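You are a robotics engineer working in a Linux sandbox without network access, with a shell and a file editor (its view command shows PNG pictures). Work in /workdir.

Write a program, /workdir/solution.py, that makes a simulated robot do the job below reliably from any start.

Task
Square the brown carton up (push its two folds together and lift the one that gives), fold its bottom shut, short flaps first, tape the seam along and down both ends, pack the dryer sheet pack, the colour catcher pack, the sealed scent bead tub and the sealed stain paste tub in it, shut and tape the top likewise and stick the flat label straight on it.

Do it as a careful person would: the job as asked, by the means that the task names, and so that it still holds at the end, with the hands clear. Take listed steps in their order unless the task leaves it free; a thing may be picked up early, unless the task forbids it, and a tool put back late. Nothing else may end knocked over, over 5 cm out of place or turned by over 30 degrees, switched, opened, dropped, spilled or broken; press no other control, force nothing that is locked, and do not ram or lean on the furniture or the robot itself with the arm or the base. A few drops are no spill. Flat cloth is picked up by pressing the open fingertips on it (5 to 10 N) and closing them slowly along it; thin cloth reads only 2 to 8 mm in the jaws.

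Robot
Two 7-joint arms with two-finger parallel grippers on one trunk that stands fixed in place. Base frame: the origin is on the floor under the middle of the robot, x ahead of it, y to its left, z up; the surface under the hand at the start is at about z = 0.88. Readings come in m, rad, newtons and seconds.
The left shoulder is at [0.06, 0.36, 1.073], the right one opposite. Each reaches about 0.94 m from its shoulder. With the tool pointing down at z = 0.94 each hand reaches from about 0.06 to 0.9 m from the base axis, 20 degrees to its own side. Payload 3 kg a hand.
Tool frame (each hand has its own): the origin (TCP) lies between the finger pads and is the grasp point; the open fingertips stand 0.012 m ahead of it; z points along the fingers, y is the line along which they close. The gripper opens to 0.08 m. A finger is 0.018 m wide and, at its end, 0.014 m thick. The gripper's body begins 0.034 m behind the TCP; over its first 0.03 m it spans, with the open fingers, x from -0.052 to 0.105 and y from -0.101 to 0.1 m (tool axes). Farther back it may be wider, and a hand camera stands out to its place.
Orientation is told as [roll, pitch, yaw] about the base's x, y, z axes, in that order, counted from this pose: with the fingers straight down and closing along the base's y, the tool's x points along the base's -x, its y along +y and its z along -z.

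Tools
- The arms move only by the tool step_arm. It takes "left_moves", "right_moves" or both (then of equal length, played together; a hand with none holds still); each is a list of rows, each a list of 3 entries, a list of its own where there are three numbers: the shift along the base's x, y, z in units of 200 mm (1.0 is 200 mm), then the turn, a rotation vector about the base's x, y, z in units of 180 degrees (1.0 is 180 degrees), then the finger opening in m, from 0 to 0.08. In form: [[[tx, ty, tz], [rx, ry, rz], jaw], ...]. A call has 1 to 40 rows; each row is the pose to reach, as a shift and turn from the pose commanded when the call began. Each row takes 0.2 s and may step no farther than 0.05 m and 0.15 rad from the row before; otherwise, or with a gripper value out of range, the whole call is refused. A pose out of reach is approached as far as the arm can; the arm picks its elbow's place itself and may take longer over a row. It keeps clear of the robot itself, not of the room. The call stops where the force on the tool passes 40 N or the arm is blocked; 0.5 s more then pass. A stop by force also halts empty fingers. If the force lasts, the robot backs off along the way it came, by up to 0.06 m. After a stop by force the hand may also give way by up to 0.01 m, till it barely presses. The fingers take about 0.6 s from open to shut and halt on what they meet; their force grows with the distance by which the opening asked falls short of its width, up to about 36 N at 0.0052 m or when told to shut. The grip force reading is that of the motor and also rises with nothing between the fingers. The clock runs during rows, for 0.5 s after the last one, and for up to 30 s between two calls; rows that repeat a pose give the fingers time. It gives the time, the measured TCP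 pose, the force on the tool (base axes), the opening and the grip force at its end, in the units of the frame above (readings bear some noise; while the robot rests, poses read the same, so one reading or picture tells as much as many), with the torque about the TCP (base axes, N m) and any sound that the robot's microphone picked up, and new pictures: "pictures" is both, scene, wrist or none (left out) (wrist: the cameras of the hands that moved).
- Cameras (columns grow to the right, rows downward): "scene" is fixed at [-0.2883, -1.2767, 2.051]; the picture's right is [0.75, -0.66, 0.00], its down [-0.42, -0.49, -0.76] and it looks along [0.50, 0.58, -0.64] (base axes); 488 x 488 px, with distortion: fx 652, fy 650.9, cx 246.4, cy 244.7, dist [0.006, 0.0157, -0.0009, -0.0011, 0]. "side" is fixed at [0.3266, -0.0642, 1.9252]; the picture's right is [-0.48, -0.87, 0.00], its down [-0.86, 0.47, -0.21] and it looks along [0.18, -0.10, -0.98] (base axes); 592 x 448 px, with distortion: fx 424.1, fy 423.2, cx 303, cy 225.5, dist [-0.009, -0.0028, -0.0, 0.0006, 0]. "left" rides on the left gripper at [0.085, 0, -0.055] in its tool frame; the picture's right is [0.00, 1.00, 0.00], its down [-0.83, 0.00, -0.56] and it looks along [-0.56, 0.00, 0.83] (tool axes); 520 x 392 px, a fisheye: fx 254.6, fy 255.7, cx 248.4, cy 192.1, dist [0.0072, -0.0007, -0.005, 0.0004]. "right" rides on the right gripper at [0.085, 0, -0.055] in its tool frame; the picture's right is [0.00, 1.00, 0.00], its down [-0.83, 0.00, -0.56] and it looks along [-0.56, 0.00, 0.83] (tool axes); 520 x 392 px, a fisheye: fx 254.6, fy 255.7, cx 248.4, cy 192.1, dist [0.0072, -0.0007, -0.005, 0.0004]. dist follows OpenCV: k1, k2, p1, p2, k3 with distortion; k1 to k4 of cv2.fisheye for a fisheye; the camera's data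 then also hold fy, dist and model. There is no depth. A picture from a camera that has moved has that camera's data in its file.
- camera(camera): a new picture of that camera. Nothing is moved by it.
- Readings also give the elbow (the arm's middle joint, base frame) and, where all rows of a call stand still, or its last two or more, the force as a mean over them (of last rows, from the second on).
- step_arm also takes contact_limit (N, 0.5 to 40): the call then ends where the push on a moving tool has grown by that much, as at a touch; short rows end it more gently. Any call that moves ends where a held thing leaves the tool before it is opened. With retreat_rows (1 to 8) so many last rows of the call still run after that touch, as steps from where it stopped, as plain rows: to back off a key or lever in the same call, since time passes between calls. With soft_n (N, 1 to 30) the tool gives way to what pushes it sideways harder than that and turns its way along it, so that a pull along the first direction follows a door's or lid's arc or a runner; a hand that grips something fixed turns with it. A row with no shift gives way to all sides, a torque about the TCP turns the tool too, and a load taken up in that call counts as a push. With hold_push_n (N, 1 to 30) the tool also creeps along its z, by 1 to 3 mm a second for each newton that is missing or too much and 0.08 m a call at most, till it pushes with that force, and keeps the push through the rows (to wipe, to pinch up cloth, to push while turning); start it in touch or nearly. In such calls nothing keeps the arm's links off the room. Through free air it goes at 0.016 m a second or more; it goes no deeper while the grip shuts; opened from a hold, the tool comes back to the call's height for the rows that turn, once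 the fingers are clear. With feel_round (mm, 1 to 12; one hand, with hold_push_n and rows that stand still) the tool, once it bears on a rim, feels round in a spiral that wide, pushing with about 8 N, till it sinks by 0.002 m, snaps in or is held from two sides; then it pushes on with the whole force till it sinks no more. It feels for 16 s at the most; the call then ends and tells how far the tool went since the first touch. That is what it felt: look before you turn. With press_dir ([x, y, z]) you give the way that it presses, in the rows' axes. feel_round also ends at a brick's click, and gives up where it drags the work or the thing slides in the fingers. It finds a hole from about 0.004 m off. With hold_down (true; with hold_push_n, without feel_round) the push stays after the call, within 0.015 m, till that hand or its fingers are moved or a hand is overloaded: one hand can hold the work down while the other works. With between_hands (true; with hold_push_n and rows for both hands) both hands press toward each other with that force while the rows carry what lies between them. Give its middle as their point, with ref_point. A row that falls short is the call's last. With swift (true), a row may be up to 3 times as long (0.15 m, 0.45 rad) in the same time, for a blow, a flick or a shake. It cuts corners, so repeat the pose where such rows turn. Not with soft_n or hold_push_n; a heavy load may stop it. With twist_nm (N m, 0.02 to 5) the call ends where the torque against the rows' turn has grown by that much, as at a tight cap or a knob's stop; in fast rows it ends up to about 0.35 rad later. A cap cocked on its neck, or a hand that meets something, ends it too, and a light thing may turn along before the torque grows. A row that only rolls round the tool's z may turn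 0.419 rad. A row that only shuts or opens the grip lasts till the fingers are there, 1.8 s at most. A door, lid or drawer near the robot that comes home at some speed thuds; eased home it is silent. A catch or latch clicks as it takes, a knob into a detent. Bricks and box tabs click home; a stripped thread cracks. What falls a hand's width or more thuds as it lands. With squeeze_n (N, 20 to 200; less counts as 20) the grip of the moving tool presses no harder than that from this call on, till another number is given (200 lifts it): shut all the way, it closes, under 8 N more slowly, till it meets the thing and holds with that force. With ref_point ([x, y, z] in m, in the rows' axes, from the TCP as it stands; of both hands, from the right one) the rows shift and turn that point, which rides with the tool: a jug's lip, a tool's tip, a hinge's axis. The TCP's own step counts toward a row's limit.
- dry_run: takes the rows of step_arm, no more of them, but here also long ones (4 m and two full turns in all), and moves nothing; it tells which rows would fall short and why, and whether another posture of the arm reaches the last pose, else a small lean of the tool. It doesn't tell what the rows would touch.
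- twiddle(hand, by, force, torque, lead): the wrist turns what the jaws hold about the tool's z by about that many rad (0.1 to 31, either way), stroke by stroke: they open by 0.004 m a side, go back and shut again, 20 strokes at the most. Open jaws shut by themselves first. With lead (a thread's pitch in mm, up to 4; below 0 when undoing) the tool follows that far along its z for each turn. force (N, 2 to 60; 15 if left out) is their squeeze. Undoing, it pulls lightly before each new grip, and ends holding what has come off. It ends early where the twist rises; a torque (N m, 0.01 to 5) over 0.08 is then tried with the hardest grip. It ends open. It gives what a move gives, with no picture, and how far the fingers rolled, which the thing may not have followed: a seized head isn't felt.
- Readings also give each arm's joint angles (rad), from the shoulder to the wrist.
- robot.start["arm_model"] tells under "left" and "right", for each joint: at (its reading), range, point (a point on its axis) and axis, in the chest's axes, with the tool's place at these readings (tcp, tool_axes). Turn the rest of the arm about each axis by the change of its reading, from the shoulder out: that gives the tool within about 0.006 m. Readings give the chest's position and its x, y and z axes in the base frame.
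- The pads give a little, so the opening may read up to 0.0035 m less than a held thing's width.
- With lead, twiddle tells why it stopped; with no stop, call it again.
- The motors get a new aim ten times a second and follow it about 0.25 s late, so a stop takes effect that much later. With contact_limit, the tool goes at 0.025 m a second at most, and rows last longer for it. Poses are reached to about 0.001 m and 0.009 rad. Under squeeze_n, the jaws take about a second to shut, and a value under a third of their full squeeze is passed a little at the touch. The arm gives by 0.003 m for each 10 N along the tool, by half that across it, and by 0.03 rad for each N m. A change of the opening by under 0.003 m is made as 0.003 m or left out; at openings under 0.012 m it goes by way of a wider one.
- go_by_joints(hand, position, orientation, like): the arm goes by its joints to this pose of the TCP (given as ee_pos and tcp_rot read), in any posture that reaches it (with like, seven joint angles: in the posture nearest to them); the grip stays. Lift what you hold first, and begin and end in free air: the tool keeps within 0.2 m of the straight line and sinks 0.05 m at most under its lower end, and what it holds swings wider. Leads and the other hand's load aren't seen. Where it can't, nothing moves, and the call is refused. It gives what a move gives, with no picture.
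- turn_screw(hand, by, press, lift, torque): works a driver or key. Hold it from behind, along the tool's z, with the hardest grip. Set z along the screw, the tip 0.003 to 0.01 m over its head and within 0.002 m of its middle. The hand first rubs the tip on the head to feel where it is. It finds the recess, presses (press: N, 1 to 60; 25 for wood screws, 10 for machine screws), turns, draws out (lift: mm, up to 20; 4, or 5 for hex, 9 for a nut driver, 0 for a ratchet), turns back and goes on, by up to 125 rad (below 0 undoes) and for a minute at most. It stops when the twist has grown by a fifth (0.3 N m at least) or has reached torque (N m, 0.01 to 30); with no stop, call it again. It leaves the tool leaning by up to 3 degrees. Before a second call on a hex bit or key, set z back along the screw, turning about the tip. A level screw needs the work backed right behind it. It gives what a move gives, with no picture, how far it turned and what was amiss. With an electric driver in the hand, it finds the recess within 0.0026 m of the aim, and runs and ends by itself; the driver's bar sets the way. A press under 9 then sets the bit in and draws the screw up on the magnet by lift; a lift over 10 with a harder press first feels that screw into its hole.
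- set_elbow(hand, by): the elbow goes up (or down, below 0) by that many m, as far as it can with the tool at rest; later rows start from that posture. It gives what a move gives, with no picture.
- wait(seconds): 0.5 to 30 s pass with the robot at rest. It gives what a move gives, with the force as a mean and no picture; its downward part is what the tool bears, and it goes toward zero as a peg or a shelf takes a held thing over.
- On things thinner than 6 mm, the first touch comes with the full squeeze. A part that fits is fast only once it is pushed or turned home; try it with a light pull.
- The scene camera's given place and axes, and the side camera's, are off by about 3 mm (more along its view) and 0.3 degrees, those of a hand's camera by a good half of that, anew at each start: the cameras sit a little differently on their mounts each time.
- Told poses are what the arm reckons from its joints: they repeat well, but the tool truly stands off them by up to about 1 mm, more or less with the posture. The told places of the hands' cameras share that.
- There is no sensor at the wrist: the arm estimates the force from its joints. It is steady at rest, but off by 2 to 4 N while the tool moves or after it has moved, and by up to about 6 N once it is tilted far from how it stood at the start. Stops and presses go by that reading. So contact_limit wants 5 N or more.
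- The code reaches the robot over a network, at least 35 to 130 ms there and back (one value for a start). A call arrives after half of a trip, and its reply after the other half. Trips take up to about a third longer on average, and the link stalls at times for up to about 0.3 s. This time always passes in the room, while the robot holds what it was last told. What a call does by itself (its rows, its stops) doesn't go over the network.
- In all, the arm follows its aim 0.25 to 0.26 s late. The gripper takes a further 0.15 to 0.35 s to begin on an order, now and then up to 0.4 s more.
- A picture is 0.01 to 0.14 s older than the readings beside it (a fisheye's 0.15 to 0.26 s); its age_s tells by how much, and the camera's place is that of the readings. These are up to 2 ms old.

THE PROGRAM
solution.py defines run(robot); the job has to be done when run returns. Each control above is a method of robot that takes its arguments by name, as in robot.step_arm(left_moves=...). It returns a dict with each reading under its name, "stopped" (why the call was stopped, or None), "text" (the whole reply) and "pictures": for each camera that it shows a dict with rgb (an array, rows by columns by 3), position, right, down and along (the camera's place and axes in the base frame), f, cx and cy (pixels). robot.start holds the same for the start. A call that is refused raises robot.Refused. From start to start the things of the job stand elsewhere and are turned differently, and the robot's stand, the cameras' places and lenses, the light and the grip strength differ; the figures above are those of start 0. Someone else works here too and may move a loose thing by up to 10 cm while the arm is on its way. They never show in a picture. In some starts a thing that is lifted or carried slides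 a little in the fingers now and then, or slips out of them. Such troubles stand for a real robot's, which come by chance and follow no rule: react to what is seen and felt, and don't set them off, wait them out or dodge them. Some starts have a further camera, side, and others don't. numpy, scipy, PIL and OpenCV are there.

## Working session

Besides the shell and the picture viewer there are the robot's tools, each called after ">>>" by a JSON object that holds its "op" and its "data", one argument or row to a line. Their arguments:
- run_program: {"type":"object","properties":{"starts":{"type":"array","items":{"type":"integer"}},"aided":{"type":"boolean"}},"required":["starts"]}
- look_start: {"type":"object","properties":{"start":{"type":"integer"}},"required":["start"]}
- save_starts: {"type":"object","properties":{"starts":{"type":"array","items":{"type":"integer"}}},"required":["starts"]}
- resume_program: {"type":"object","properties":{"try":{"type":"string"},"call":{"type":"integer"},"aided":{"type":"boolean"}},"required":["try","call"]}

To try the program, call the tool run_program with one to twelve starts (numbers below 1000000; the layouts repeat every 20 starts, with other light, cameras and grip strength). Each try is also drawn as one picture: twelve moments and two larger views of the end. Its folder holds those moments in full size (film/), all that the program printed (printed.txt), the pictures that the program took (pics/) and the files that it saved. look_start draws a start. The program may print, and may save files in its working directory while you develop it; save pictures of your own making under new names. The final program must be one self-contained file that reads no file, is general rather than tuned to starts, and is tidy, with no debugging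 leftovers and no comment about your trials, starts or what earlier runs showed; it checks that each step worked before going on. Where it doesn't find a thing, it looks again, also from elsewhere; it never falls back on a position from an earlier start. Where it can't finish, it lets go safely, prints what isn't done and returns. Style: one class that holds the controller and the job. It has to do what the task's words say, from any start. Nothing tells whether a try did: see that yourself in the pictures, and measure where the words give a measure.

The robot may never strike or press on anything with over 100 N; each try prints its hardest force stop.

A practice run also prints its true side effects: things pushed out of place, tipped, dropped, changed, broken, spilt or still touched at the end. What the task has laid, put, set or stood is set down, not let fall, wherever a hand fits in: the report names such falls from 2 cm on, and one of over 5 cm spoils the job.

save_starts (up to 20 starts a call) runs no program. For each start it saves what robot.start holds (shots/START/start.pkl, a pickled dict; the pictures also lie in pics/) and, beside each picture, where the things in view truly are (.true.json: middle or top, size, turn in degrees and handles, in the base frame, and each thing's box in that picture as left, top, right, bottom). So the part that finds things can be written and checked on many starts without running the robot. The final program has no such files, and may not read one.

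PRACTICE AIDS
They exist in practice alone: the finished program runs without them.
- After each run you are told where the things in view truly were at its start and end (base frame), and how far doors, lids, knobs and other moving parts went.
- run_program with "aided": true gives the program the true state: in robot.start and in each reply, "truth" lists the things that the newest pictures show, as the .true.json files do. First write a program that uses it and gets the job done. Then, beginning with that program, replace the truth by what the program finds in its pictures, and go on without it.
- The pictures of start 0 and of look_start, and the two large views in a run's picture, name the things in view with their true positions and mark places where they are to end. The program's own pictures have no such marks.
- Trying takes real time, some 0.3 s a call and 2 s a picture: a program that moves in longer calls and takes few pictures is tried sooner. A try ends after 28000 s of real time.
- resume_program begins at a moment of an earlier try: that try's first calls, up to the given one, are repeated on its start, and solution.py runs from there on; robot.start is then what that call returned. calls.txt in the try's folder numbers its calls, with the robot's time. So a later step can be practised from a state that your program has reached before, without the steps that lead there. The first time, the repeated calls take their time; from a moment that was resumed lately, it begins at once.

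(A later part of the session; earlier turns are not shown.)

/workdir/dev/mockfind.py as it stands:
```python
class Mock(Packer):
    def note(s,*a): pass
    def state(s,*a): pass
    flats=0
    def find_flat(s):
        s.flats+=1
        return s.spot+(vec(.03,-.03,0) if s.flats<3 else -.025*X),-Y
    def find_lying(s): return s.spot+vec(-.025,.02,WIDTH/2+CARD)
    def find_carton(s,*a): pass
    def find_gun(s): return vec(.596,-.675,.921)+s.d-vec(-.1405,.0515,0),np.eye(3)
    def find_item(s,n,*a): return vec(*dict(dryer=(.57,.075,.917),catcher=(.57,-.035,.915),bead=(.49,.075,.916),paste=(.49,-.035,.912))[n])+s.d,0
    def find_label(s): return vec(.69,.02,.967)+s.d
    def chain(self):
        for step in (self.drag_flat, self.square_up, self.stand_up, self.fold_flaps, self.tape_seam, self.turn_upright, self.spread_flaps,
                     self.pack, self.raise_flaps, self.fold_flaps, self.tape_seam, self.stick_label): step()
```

```bash
cd /workdir; cat dev/harness.py; cat mk.py; cat mont.py; cat ortho.py
```

```text
import pickle, copy
LOG = []
np.set_printoptions(precision=4, suppress=True, linewidth=160)


class Spy:
    def __init__(self, robot, owner):
        self._r, self._o = robot, owner
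        self.start, self.Refused = robot.start, robot.Refused

    def __getattr__(self, name):
        def call(**k):
            o = self._o
            o.states[o.n] = copy.deepcopy({a: v for a, v in o.__dict__.items() if a not in ("robot", "now", "states", "shots", "truth", "quiet")})
            r = getattr(self._r, name)(**k)
            o.n += 1
            LOG.append((name, k, dict(o.aim), {h: r.get(h + "_joint angles") for h in SIDE}, r.get("clock"), r["text"][-300:] if r["stopped"] or "reach" in r["text"] else ""))
            extra = [l for l in r["text"].split("\n") if not l.startswith(("left_", "right_", "chest", "clock", "truth", "left joints", "right joints", "stops so far", "hardest press"))]
            if extra and name != "camera":
                print("   [%d]" % o.n, " | ".join(extra)[:330])
            if ("out of reach" in r["text"] or r["stopped"] and "contact_limit" not in k) and o.__dict__.get("strict", True):
                o.now = r
                o.state("ABORT")
                raise SystemExit
            if name == "camera":
                o.truth.update({t["name"]: t for t in r.get("truth", [])})
                o.shots.append((getattr(o, "tag", ""), k["camera"], r["pictures"][k["camera"]], {t["name"]: t for t in r.get("truth", [])}, {h: o.measured(h) for h in SIDE}))
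            return r
        return call


class Dev(Packer):
    def __init__(self, robot):
        self.n, self.states, self.shots = 0, {}, []
        self.truth = {t["name"]: t for t in robot.start.get("truth", [])}
        self.quiet = False
        Packer.__init__(self, Spy(robot, self))
        if STATE:
            self.__dict__.update(pickle.loads(STATE))
        elif "supplies work board" in self.truth:
            self.spot = vec(*self.truth["supplies work board"]["centre"]) + vec(-0.065, -0.34, -0.006)

    def snap(self, cam, tag=""):
        self.tag = tag
        return self.robot.camera(camera=cam)

    def note(self, tag="", cams=("scene",)):
        T = {}
        if not self.quiet:
            for cam in cams:
                T.update({t["name"]: t for t in self.snap(cam, tag).get("truth", [])})
        b = T.get("brown carton", {})
        J = {"".join(w[0] if w != "bottom" else "B" for w in k.split()[2:]): t["now"] for k, t in T.items() if "now" in t and "carton " in k}
        a = J.get("lw", J.get("rw", 180 - J.get("bw", 180)))
        print("[%d] %s" % (self.n, tag), b.get("centre"), b.get("yaw"), b.get("tilt"), "a=%.1f" % a,
              " ".join("%s=%.0f" % (k[:2], v) for k, v in sorted(J.items()) if k[-1] == "f" and abs(v) > 0.9),
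              "F", np.round(self.force("left")), np.round(self.force("right")),
              "err", *[np.round(1000 * (self.measured(h)[0] - self.aim[h][0])).astype(int) for h in SIDE],
              *([] if "red tape gun" not in T else ["gun", np.round(1000 * GUN_HOLD @ self.measured("right")[1].T @ (np.array(T["red tape gun"]["centre"]) - self.measured("right")[0])), self.now["right_gripper_width"]]))

    def state(self, tag=""):
        s = "[%d] %s t=%.1f" % (self.n, tag, self.now["clock"])
        for h in SIDE:
            s += "\n     %s p=%s F=%s T=%s w=%.4f q=%s" % (h[0], self.measured(h)[0], self.now[h + "_wrist_force"], self.now[h + "_torque"], self.now[h + "_gripper_width"], np.round(self.now[h + "_joint angles"], 2))
        print(s)

    def views(self, tag, hands=()):
        self.note(tag, tuple(hands or SIDE))

    def true_flat(self):
        self.views("flat")
        b = self.truth["brown carton"]
        u = turn(Z, b["yaw"]) @ X
        return vec(*b["centre"][:2], 0.88) + (0.1975 - 0.105) * u, u

    def true_lying(self):
        self.views("lying")
        b = self.truth["brown carton"]
        return vec(*b["centre"][:2], 0.88 + WIDTH / 2 + CARD)

    def true_carton(self, shape="", *hands):
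        self.truth.pop("brown carton", None)
        self.views(shape, hands)
        if "brown carton" not in self.truth:
            self.snap("scene")
        b = self.truth["brown carton"]
        yaw = b["yaw"] + 90
        self.yaw += (yaw - self.yaw + 90) % 180 - 90
        self.centre = vec(*b["centre"]) + turn(Z, b["yaw"]) @ Y * (WIDTH + CARD) / 2 * np.sign(b["centre"][2] - 0.97)
        assert b["tilt"] > 85

    def true_item(self, name, cam="scene"):
        self.snap(cam, name)
        t = [t for k, t in self.truth.items() if name in k][0]
        print("   ", name, t["centre"], t["yaw"], t["tilt"])
        return vec(*t["centre"]), t["yaw"] % 180 - 90

    def true_label(self):
        self.snap("left", "label")
        t = self.truth["flat label"]
        print("    label", t["centre"], t["yaw"], turn(Z, -self.yaw) @ (t["centre"] - self.on_lid(0, 0, 0)))
        return vec(*t["centre"])

    def true_gun(self):
        self.snap("right", "gun")
        g = self.truth["red tape gun"]
        print("    gun", g["centre"], g["yaw"], g["tilt"])
        G = turn(Z, g["yaw"])
        return np.array(g["centre"]) - G @ vec(-0.1405, 0.0515, 0), G

    def __getattr__(self, name):
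        if name.startswith("find_"):
            return getattr(self, "true_" + name[5:])

    def finish(self):
        self.states[self.n] = copy.deepcopy({a: v for a, v in self.__dict__.items() if a not in ("robot", "now", "states", "shots", "truth", "quiet")})
        pickle.dump(self.shots, open("shots.pkl", "wb"))
        pickle.dump((self.robot.start.get("arm_model"), {h: self.robot.start[h + "_joint angles"] for h in SIDE}, LOG), open("log.pkl", "wb"))
        pickle.dump(self.states, open("states.pkl", "wb"))


def run(robot):
    c = Dev(robot)
    try:
        script(c)
    except SystemExit:
        pass
    finally:
        c.finish()
import sys,glob,pickle,textwrap,os,re
code=sys.argv[1]
if os.path.exists(code): code=open(code).read()
state=b''
if len(sys.argv)>2:
    d=sorted(glob.glob(f'runs/{sys.argv[2]}*'))[-1]
    state=pickle.dumps(pickle.load(open(d+'/states.pkl','rb'))[int(sys.argv[3])])
job=open('dev/job.py').read().split('\ndef run(robot):')[0]
open('solution.py','w').write(job+'\nSTATE = %r\n'%state+open('dev/harness.py').read()+'\n\ndef script(c):\n'+textwrap.indent(code,'    ')+'\n')
compile(open('solution.py').read(),'solution.py','exec')
import sys,pickle,cv2,numpy as np,glob
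run=sys.argv[1]
d=sorted(glob.glob(f'runs/{run}*'))[-1]
S=pickle.load(open(d+'/shots.pkl','rb'))
idx=eval(sys.argv[2]) if len(sys.argv)>2 and sys.argv[2]!='all' else range(len(S))
cols=int(sys.argv[3]) if len(sys.argv)>3 else 3
W=int(sys.argv[4]) if len(sys.argv)>4 else 520
ims=[]
for i in idx:
    if i>=len(S): break
    tag,cam,pic=S[i][:3]
    im=pic['rgb'][:,:,::-1]
    s=min(W/im.shape[1],W*0.77/im.shape[0])
    im=cv2.resize(im,None,fx=s,fy=s,interpolation=cv2.INTER_CUBIC if s>1 else cv2.INTER_AREA)
    c=np.zeros((int(W*0.77)+1,W+1,3),np.uint8); c[:im.shape[0],:im.shape[1]]=im
    cv2.putText(c,f'{i} {tag} {cam}',(3,14),0,0.5,(0,255,255),1)
    ims.append(c)
while len(ims)%cols: ims.append(np.zeros_like(ims[0]))
cv2.imwrite('v/m.png',np.vstack([np.hstack(ims[i:i+cols]) for i in range(0,len(ims),cols)]))
import numpy as np,cv2,pickle
def project(pic,P):
    d=np.asarray(P,float)-pic['position']
    x,y,z=d@pic['right'],d@pic['down'],d@pic['along']
    k=pic['dist']
    if pic['model']=='fisheye':
        r=np.hypot(x,y)+1e-12; t=np.arctan2(r,z)
        s=t*(1+k[0]*t**2+k[1]*t**4+k[2]*t**6+k[3]*t**8)/r
        a,b=x*s,y*s
    else:
        a,b=x/z,y/z; r2=a*a+b*b; s=1+k[0]*r2+k[1]*r2*r2+k[4]*r2**3
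        a,b=a*s+2*k[2]*a*b+k[3]*(r2+2*a*a),b*s+k[2]*(r2+2*b*b)+2*k[3]*a*b
    return np.stack([pic['f']*a+pic['cx'],pic['fy']*b+pic['cy']],-1)
def ortho(pic,x0,x1,y0,y1,z,res):
    xs=np.arange(x1,x0,-res); ys=np.arange(y1,y0,-res)
    Xg,Yg=np.meshgrid(xs,ys,indexing='ij')
    uv=project(pic,np.stack([Xg,Yg,np.full_like(Xg,z)],-1)).astype(np.float32)
    return cv2.remap(np.ascontiguousarray(pic['rgb'][:,:,::-1]),uv[...,0],uv[...,1],cv2.INTER_CUBIC)
```

```bash
cd /workdir; python3 - <<'E'
import pickle,glob
for d in ['runs/062_start9','runs/063_start9','runs/064_start0']:
    S=pickle.load(open(d+'/shots.pkl','rb'))
    print(d,len(S))
    print(' '.join('%d:%s/%s'%(i,s[0],s[1][0]) for i,s in enumerate(S)))
print(S[0][3].keys())
print(S[0][3]['brown carton'])
print({k:v for k,v in S[0][2].items() if k!='rgb'})
E
ls runs; ls shots/0 shots/0/pics; cat mock.py | head -150
```

```text
runs/062_start9 104
0:flat/l 1:flat/r 2:flat/l 3:flat/r 4:flat/l 5:flat/r 6:cracked/s 7:eased/s 8:let down/s 9:let down/r 10:forked/s 11:forked/r 12:arc/s 13:arc/r 14:arc/s 15:arc/r 16:arc/s 17:arc/r 18:left away/l 19:overbent/l 20:back/l 21:lying/l 22:lying/r 23:turned/s 24:open/l 25:open/r 26:short/s 27:pinch/s 28:pinch/r 29:far/s 30:near/s 31:ajar/l 32:ajar/r 33:ajar/l 34:ajar/r 35:gun/r 36:gun/r 37:held/l 38:by wall/s 39:by wall/l 40:by wall/r 41:lid/l 42:shut/l 43:shut/r 44:shut/l 45:shut/r 46:gun/r 47:gun/r 48:held/l 49:by wall/s 50:by wall/l 51:by wall/r 52:lid/l 53:shut/l 54:shut/r 55:shut/l 56:shut/r 57:turned/s 58:open/l 59:open/r 60:spread/l 61:spread/r 62:paste/s 63:paste/r 64:paste/r 65:carried/r 66:packed/r 67:bead/s 68:bead/l 69:bead/l 70:carried/l 71:packed/l 72:catcher/s 73:catcher/r 74:catcher/r 75:carried/r 76:packed/r 77:dryer/s 78:dryer/l 79:dryer/l 80:carried/l 81:packed/l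 82:spread/l 83:spread/r 84:open/l 85:open/r 86:short/s 87:pinch/s 88:pinch/r 89:far/s 90:near/s 91:ajar/l 92:ajar/r 93:ajar/l 94:ajar/r 95:gun/r 96:gun/r 97:held/l 98:by wall/s 99:by wall/l 100:by wall/r 101:lid/l 102:shut/l 103:shut/r
runs/063_start9 18
0:shut/l 1:shut/r 2:gun/r 3:gun/r 4:held/l 5:by wall/s 6:by wall/l 7:by wall/r 8:lid/l 9:shut/l 10:shut/r 11:shut/l 12:shut/r 13:label/l 14:pinched/l 15:shut/r 16:shut/r 17:label/l
runs/064_start0 31
0:flat/l 1:flat/r 2:supplies/l 3:gun/r 4:gun/r 5:carry gun/r 6:carry gun/r 7:paste/l 8:paste/l 9:paste/l 10:paste/l 11:carry paste/l 12:carry paste/l 13:bead/l 14:bead/l 15:bead/l 16:bead/l 17:carry bead/l 18:carry bead/l 19:catcher/l 20:catcher/l 21:catcher/l 22:catcher/l 23:carry catcher/l 24:carry catcher/l 25:dryer/l 26:dryer/l 27:dryer/l 28:dryer/l 29:carry dryer/l 30:carry dryer/l
dict_keys(['dryer sheet pack', 'brown carton inside', 'colour catcher pack', 'sealed scent bead tub', 'sealed stain paste tub', 'flat label', 'red tape gun', 'brown carton back bottom flap', 'tape gun work board', 'brown carton right bottom flap', 'supplies work board', 'brown carton back wall', 'label feeder', 'brown carton right wall', 'brown carton back top flap', 'brown carton left wall'])
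002_start0
003_start2
004_start11
005_start11
006_start12
007_start11
008_start11
009_start11
010_start11
011_start11
012_start11
013_start11
014_start11
015_start11
016_start11
017_start11
018_start11
019_start11
020_start11
021_start11
022_start11
023_start11
024_start11
025_start11
026_start11
027_start11
028_start11
029_start11
030_start11
031_start11
032_start11
033_start11
034_start11
035_start11
036_start11
037_start11
038_start11
039_start11
040_start11
041_start11
042_start11
043_start11
044_start11
045_start11
046_start11
047_start11
048_start11
049_start11
050_start11
051_start11
052_start11
053_start11
054_start11
055_start11
056_start11
057_start0
057_start7
058_start7
059_start9
060_start9
061_start9
062_start9
063_start9
064_start0
064_start1
064_start10
064_start12
064_start13
064_start2
064_start3
064_start4
064_start5
064_start6
064_start7
064_start8
shots/0:
pics
start.pkl

shots/0/pics:
000_left.json
000_left.png
000_left.true.json
000_right.json
000_right.png
000_right.true.json
000_scene.json
000_scene.png
000_scene.true.json
000_side.json
000_side.png
000_side.true.json
"""offline kinematic check of dev/job.py: python3 mock.py [verbose]"""
import sys,traceback; sys.path[:0]=['/workdir','/workdir/dev']
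import numpy as np, ak
from job import *
np.set_printoptions(precision=2,suppress=True,linewidth=190)
def rz(a): c,s=np.cos(a),np.sin(a); return np.array([[c,-s,0],[s,c,0],[0,0,1]])
def ry(a): c,s=np.cos(a),np.sin(a); return np.array([[c,0,s],[0,1,0],[-s,0,c]])
def fkj(h,q):
    s=-1 if h=='left' else 1; o=ak.SH(h); R=np.eye(3); P=[];A=[]
    for i,(off,ax) in enumerate(((None,2),(None,1),(None,2),((.0825,0,.316),1),((-.0825,0,.384),2),(None,1),((-.088,0,0),2))):
        if off: o=o+R@off
        P.append(o);A.append(R[:,ax]*(s if ax==2 else 1)); R=R@(rz(s*q[i]) if ax==2 else ry(q[i]))
    p=o+R[:,2]*.207; A=np.array(A)
    return p,R,np.vstack([np.cross(A,p-np.array(P)).T,A.T])
def solve(h,q,p,R):
    for k in range(30):
        p0,R0,J=fkj(h,q); D=R@R0.T
        e=np.r_[p-p0,(D[2,1]-D[1,2])/2,(D[0,2]-D[2,0])/2,(D[1,0]-D[0,1])/2]
        if np.abs(e).max()<1e-4: return q,0
        w=np.ones(7)
        for _ in range(3):
            Jw=J*w; dq=Jw.T@np.linalg.solve(Jw@Jw.T+1e-5*np.eye(6),e*(0.5 if k<2 else 1))
            bad=(q+dq>ak.HI)|(q+dq<ak.LO)
            if not (bad&(w>0)).any(): break
            w[bad]=0
        q=np.clip(q+dq*min(1,.2/np.abs(dq).max()),ak.LO,ak.HI)
    return q,np.abs(e).max()
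class Fake:
    Refused=ValueError
    def __init__(s,dx,dy):
        s.d=vec(dx,dy,0); s.q={}; s.jaw={h:.08 for h in SIDE}; s.rows=[]; s.t=0
        for h,y in (('left',.1),('right',-.36)):
            Q=ak.iks(h,vec(.55,y+dy,1.18),DOWN); Q=Q[np.abs(Q[:,0])<1.5]
            s.q[h]=solve(h,Q[(np.abs(Q[:,2]-.1)+np.abs(Q[:,4])).argmin()],vec(.55,y+dy,1.18),DOWN)[0]
        s.start=s.read()
    def read(s):
        r=dict(stopped=None,text='heard: rip',clock=s.t)
        for h in SIDE:
            p,R,_=fkj(h,s.q[h]); r.update({h+'_ee_pos':p,h+'_tcp_rot':Rot.from_matrix(R@DOWN.T).as_euler('xyz'),h+'_wrist_force':[0,0,0],h+'_gripper_width':s.jaw[h],h+'_joint angles':s.q[h]})
        return r
    def where(s):
        f=[f for f in traceback.extract_stack() if f.filename.endswith('job.py') and f.name not in('play','go','both','swing','stand_back')]
        return '%s:%d'%(f[-1].name,f[-1].lineno) if f else 'x'
    def step_arm(s,**k):
        base={h:fkj(h,s.q[h])[:2] for h in SIDE}; hs=[h for h in SIDE if h+'_moves' in k]; w=s.where()
        for i in range(len(k[hs[0]+'_moves'])):
            err={h:0 for h in SIDE}; jump=dict(err)
            for h in hs:
                t,r,s.jaw[h]=k[h+'_moves'][i]; old=s.q[h]
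                s.q[h],err[h]=solve(h,s.q[h],base[h][0]+.2*np.array(t),Rot.from_rotvec(np.pi*np.array(r)).as_matrix()@base[h][1]); jump[h]=np.abs(old-s.q[h]).max()
            s.rows.append((w,hs,dict(s.q),err,jump)); s.t+=.2
        s.t+=.6
        return s.read()
    def wait(s,seconds): s.t+=seconds; return s.read()
    def go_by_joints(s,hand,position,orientation,like):
        R=Rot.from_euler('xyz',orientation).as_matrix()@DOWN; q=np.array(like,float)
        p0,R0,_=fkj(hand,q); rv=Rot.from_matrix(R@R0.T).as_rotvec()
        for t in np.linspace(0,1,20): q,e=solve(hand,q,p0+t*(position-p0),Rot.from_rotvec(t*rv).as_matrix()@R0)
        s.q[hand]=q; s.t+=3; return s.read()
exec(open('/workdir/dev/mockfind.py').read())
def check(dx,dy,verbose=False):
    f=Fake(dx,dy); c=Mock(f); c.d=f.d; c.spot=vec(.55,-.32,.88)+f.d; c.chain()
    B={h:ak.body(h,np.array([r[2][h] for r in f.rows])) for h in SIDE}; out={}
    for i,(w,hs,q,err,jump) in enumerate(f.rows):
        def put(key,v,h): 
            if v<out.get((w,key),(9,))[0]: out[w,key]=(v,q[h])
        for h in hs:
            m=np.minimum(q[h]-ak.LO,ak.HI-q[h])
            if err[h]>0: put(h+' FAIL',-err[h],h)
            elif m.min()<.12 or verbose: put(h+' limit',m.min(),h)
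            elif q[h][3]<.95: put(h+' stretch',q[h][3],h)
            if jump[h]>.6: put(h+' jump',-jump[h],h)
            b=B[h][i]-f.d; arm=ak.IDX<7
            gap=(np.hypot(np.maximum(.4-b[:,0],0),np.maximum(b[:,2]-.892,0))-ak.RAD)[arm].min()
            if gap<.03: put(h+' table',gap,h)
            gap=(np.linalg.norm(np.maximum(np.abs(b-vec(.716,.02,.929))-vec(.06,.06,.038),0),axis=1)-ak.RAD).min()
            if gap<.01 and 'label' not in w: put(h+' feeder',gap,h)
            gap=(np.hypot(np.maximum(np.hypot(b[:,0]-.632,np.maximum(np.abs(b[:,1]+.652)-.02,0))-.054,0),np.maximum(b[:,2]-.952,0))-ak.RAD).min()
            gap=min(gap,(np.linalg.norm(np.maximum(np.abs(b-vec(.5,-.677,.921))-vec(.06,.04,.015),0),axis=1)-ak.RAD).min())
            if gap<.015 and 'gun' not in w: put(h+' gun',gap,h)
            gap=(np.hypot(np.maximum((.76-b[:,0])*.94+(b[:,2]-.88)*.34,0),np.hypot(np.maximum(np.abs(b[:,1]+.316)-.19,0),np.maximum(b[:,2]-1.145,0)))-ak.RAD).min()
            if gap<.015: put(h+' leaflet',gap,h)
        gap=(np.linalg.norm(B['left'][i][:,None]-B['right'][i][None],axis=2)-ak.RAD[:,None]-ak.RAD[None]).min()
        if gap<.012: put('arms',gap,hs[0])
    print('--- layout',dx,dy,'time %.0f'%f.t)
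    for n,((w,key),(v,q)) in enumerate(out.items()):
        if n<14 or verbose: print('  ',w,key,'%.3f'%v,q)
if __name__=='__main__':
    if len(sys.argv)>2: check(float(sys.argv[1]),float(sys.argv[2]),len(sys.argv)>3)
    else:
        for d in ((0,0),(-.1,.05),(-.1,.15),(.067,.154),(0,.2)): check(*d)Traceback (most recent call last):
  File "<stdin>", line 7, in <module>
KeyError: 'brown carton'
```

```bash
cd /workdir; python3 - <<'E'
import pickle,cv2,numpy as np
ims=[]
for s in range(20):
    st=pickle.load(open(f'shots/{s}/start.pkl','rb'))
    p=st['pictures']
    print(s,list(p.keys()),[v['rgb'].shape[:2] for v in p.values()],np.round(p['scene']['position'],2),round(p['scene']['f']),p['left']['model'],round(p['left']['f']))
    im=cv2.resize(p['scene']['rgb'][:,:,::-1],(360,300),interpolation=cv2.INTER_AREA)
    cv2.putText(im,str(s),(3,14),0,0.5,(0,255,255),1)
    ims.append(im)
cv2.imwrite('v/m.png',np.vstack([np.hstack(ims[i:i+5]) for i in range(0,20,5)]))
E
```

```text
0 ['scene', 'right', 'left', 'side'] [(488, 488), (392, 520), (392, 520), (448, 592)] [-0.29 -1.28  2.05] 652 fisheye 255
1 ['scene', 'right', 'left', 'side'] [(488, 488), (392, 520), (392, 520), (448, 592)] [ 0.21 -0.73  1.73] 526 fisheye 255
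2 ['scene', 'right', 'left', 'side'] [(488, 488), (392, 520), (392, 520), (448, 592)] [ 0.13 -0.84  1.58] 443 fisheye 255
3 ['scene', 'right', 'left', 'side'] [(488, 488), (392, 520), (392, 520), (448, 592)] [ 0.76 -0.53  1.79] 419 fisheye 255
4 ['scene', 'right', 'left', 'side'] [(488, 488), (392, 520), (392, 520), (448, 592)] [-0.1  -1.03  1.77] 652 fisheye 255
5 ['scene', 'right', 'left', 'side'] [(488, 488), (392, 520), (392, 520), (448, 592)] [0.12 0.25 1.74] 553 fisheye 255
6 ['scene', 'right', 'left', 'side'] [(488, 488), (392, 520), (392, 520), (448, 592)] [ 0.31 -0.76  1.6 ] 531 fisheye 255
7 ['scene', 'right', 'left', 'side'] [(488, 488), (392, 520), (392, 520), (448, 592)] [ 0.31 -0.77  1.51] 498 fisheye 255
8 ['scene', 'right', 'left', 'side'] [(488, 488), (392, 520), (392, 520), (448, 592)] [ 0.26 -0.68  1.64] 577 fisheye 255
9 ['scene', 'right', 'left', 'side'] [(488, 488), (392, 520), (392, 520), (448, 592)] [ 0.19 -0.65  1.57] 512 fisheye 255
10 ['scene', 'right', 'left', 'side'] [(488, 488), (392, 520), (392, 520), (448, 592)] [0.12 0.27 1.75] 533 fisheye 255
11 ['scene', 'right', 'left', 'side'] [(488, 488), (392, 520), (392, 520), (448, 592)] [-0.04 -0.77  1.54] 516 fisheye 255
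12 ['scene', 'right', 'left', 'side'] [(488, 488), (392, 520), (392, 520), (448, 592)] [ 0.26 -0.68  1.68] 576 fisheye 255
13 ['scene', 'right', 'left', 'side'] [(488, 488), (392, 520), (392, 520), (448, 592)] [ 0.31 -0.78  1.6 ] 481 fisheye 255
14 ['scene', 'right', 'left', 'side'] [(488, 488), (392, 520), (392, 520), (448, 592)] [ 0.   -1.21  2.02] 652 fisheye 255
15 ['scene', 'right', 'left', 'side'] [(488, 488), (392, 520), (392, 520), (448, 592)] [0.14 0.26 1.78] 561 fisheye 255
16 ['scene', 'right', 'left', 'side'] [(488, 488), (392, 520), (392, 520), (448, 592)] [0.21 0.27 1.8 ] 580 fisheye 255
17 ['scene', 'right', 'left', 'side'] [(488, 488), (392, 520), (392, 520), (448, 592)] [0.8  0.49 1.66] 584 fisheye 255
18 ['scene', 'right', 'left', 'side'] [(488, 488), (392, 520), (392, 520), (448, 592)] [ 0.06 -0.68  1.58] 652 fisheye 255
19 ['scene', 'right', 'left', 'side'] [(488, 488), (392, 520), (392, 520), (448, 592)] [ 0.1  -0.99  1.8 ] 652 fisheye 255
```

View /workdir/v/m.png

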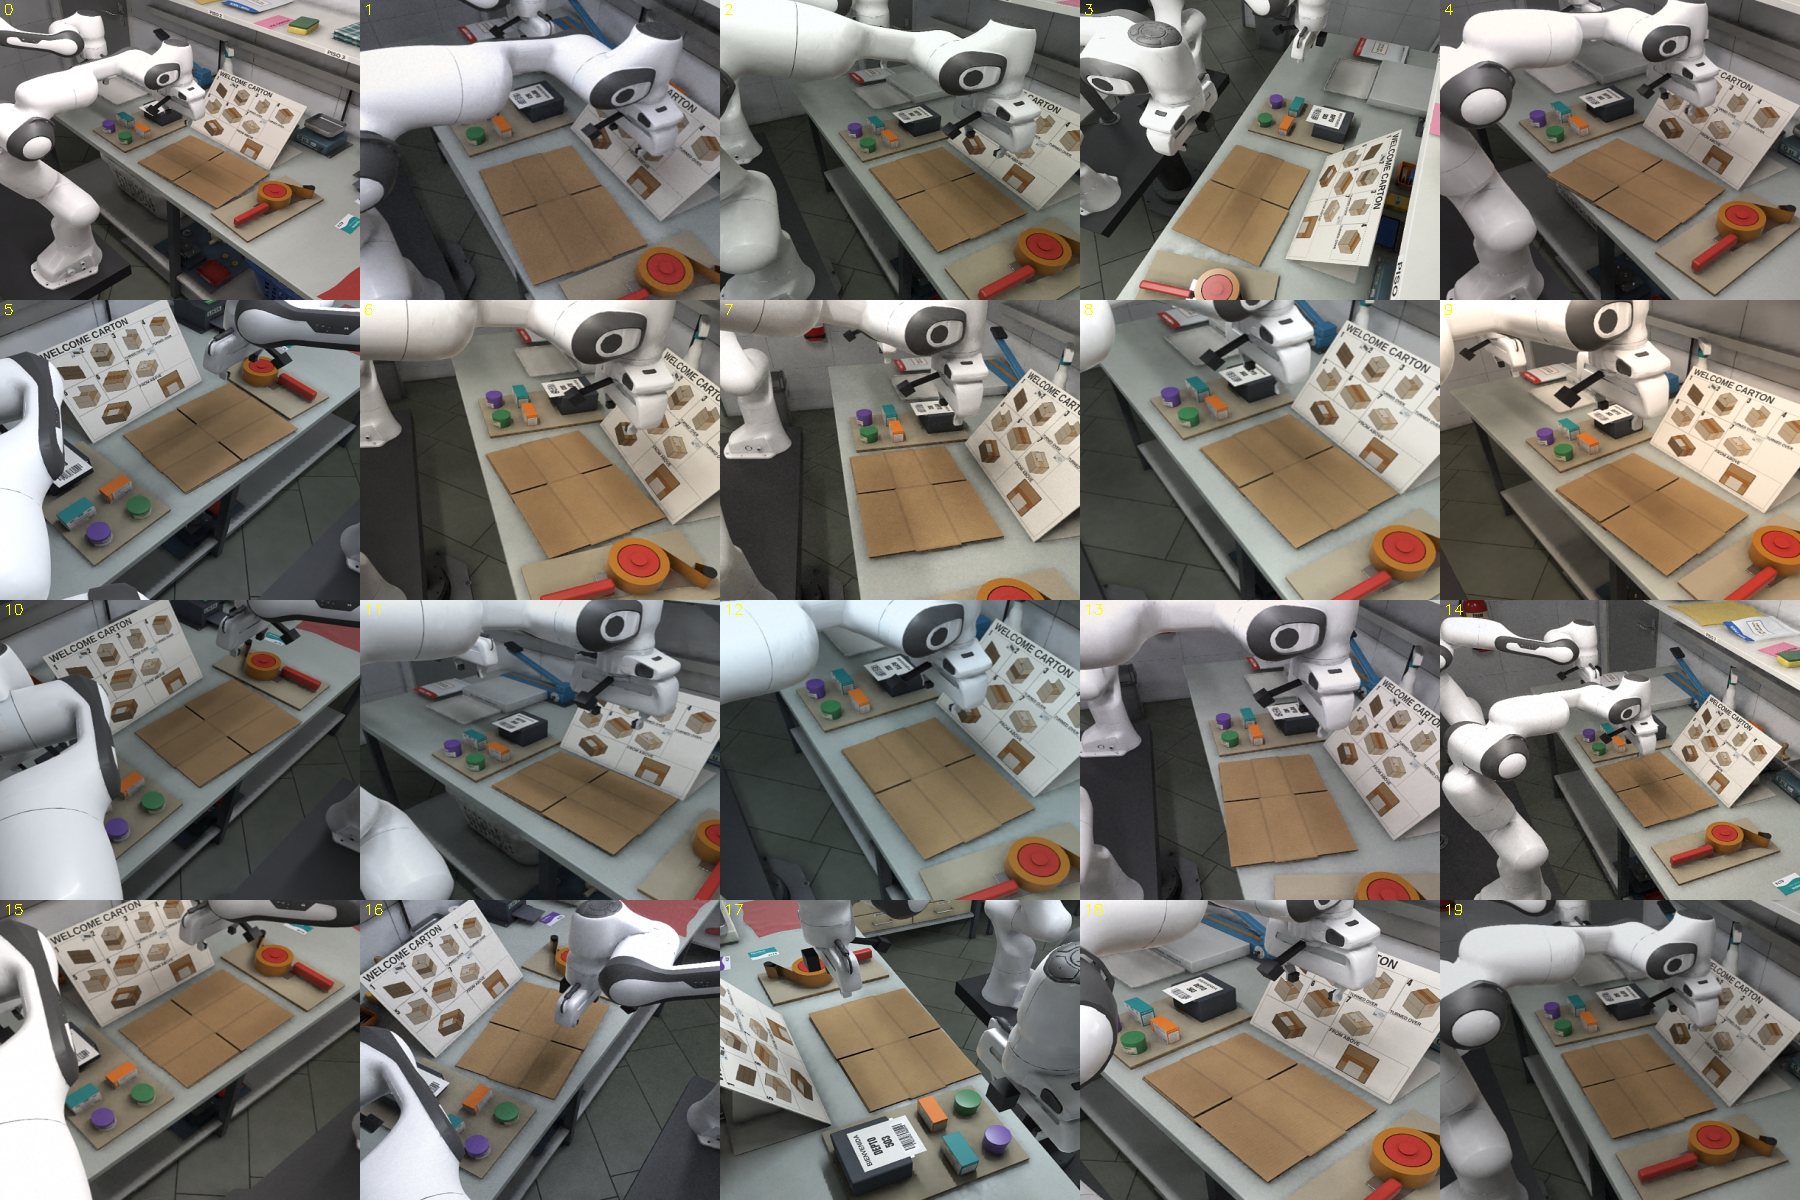

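```bash
cd /workdir; python3 mont.py 062 "[0,1,2,3,4,5,21,22,24,25,31,32,33,34,37,42]" 4 480
```

```text
(no output)
```

View /workdir/v/m.png

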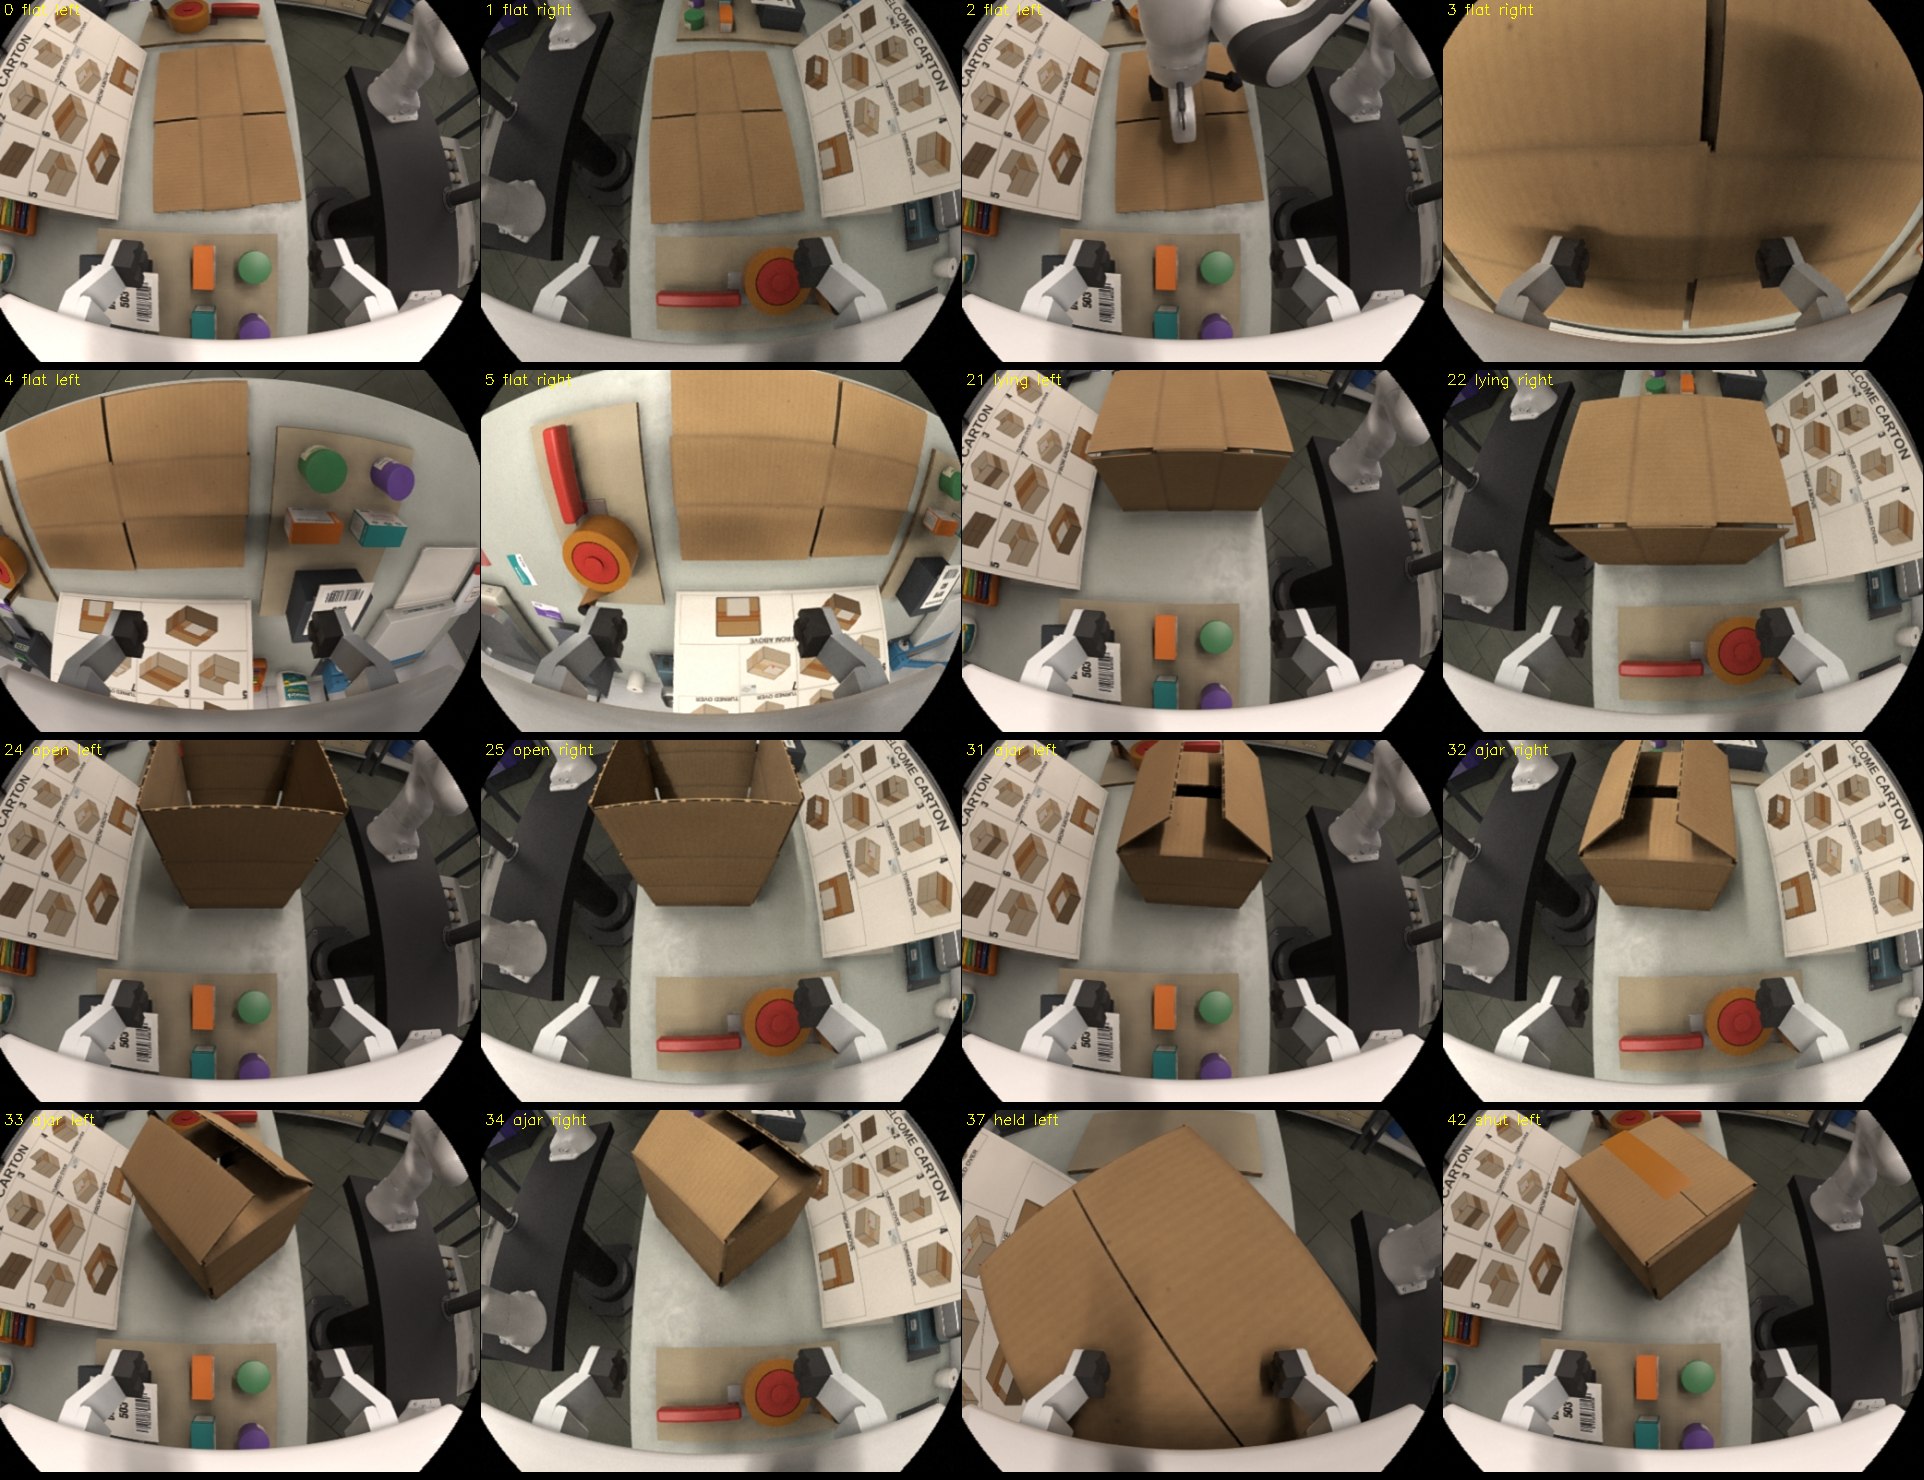

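```bash
cd /workdir; python3 mont.py 062 "[43,48,53,54,55,58,60,61,66,81,82,84,91,94,97,103]" 4 480; cp v/m.png v/m1.png; python3 mont.py 064_start10 "[0,1,2,3,4,5,7,8,9,10,11,19,20,21,22,23]" 4 480
```

```text
(no output)
```

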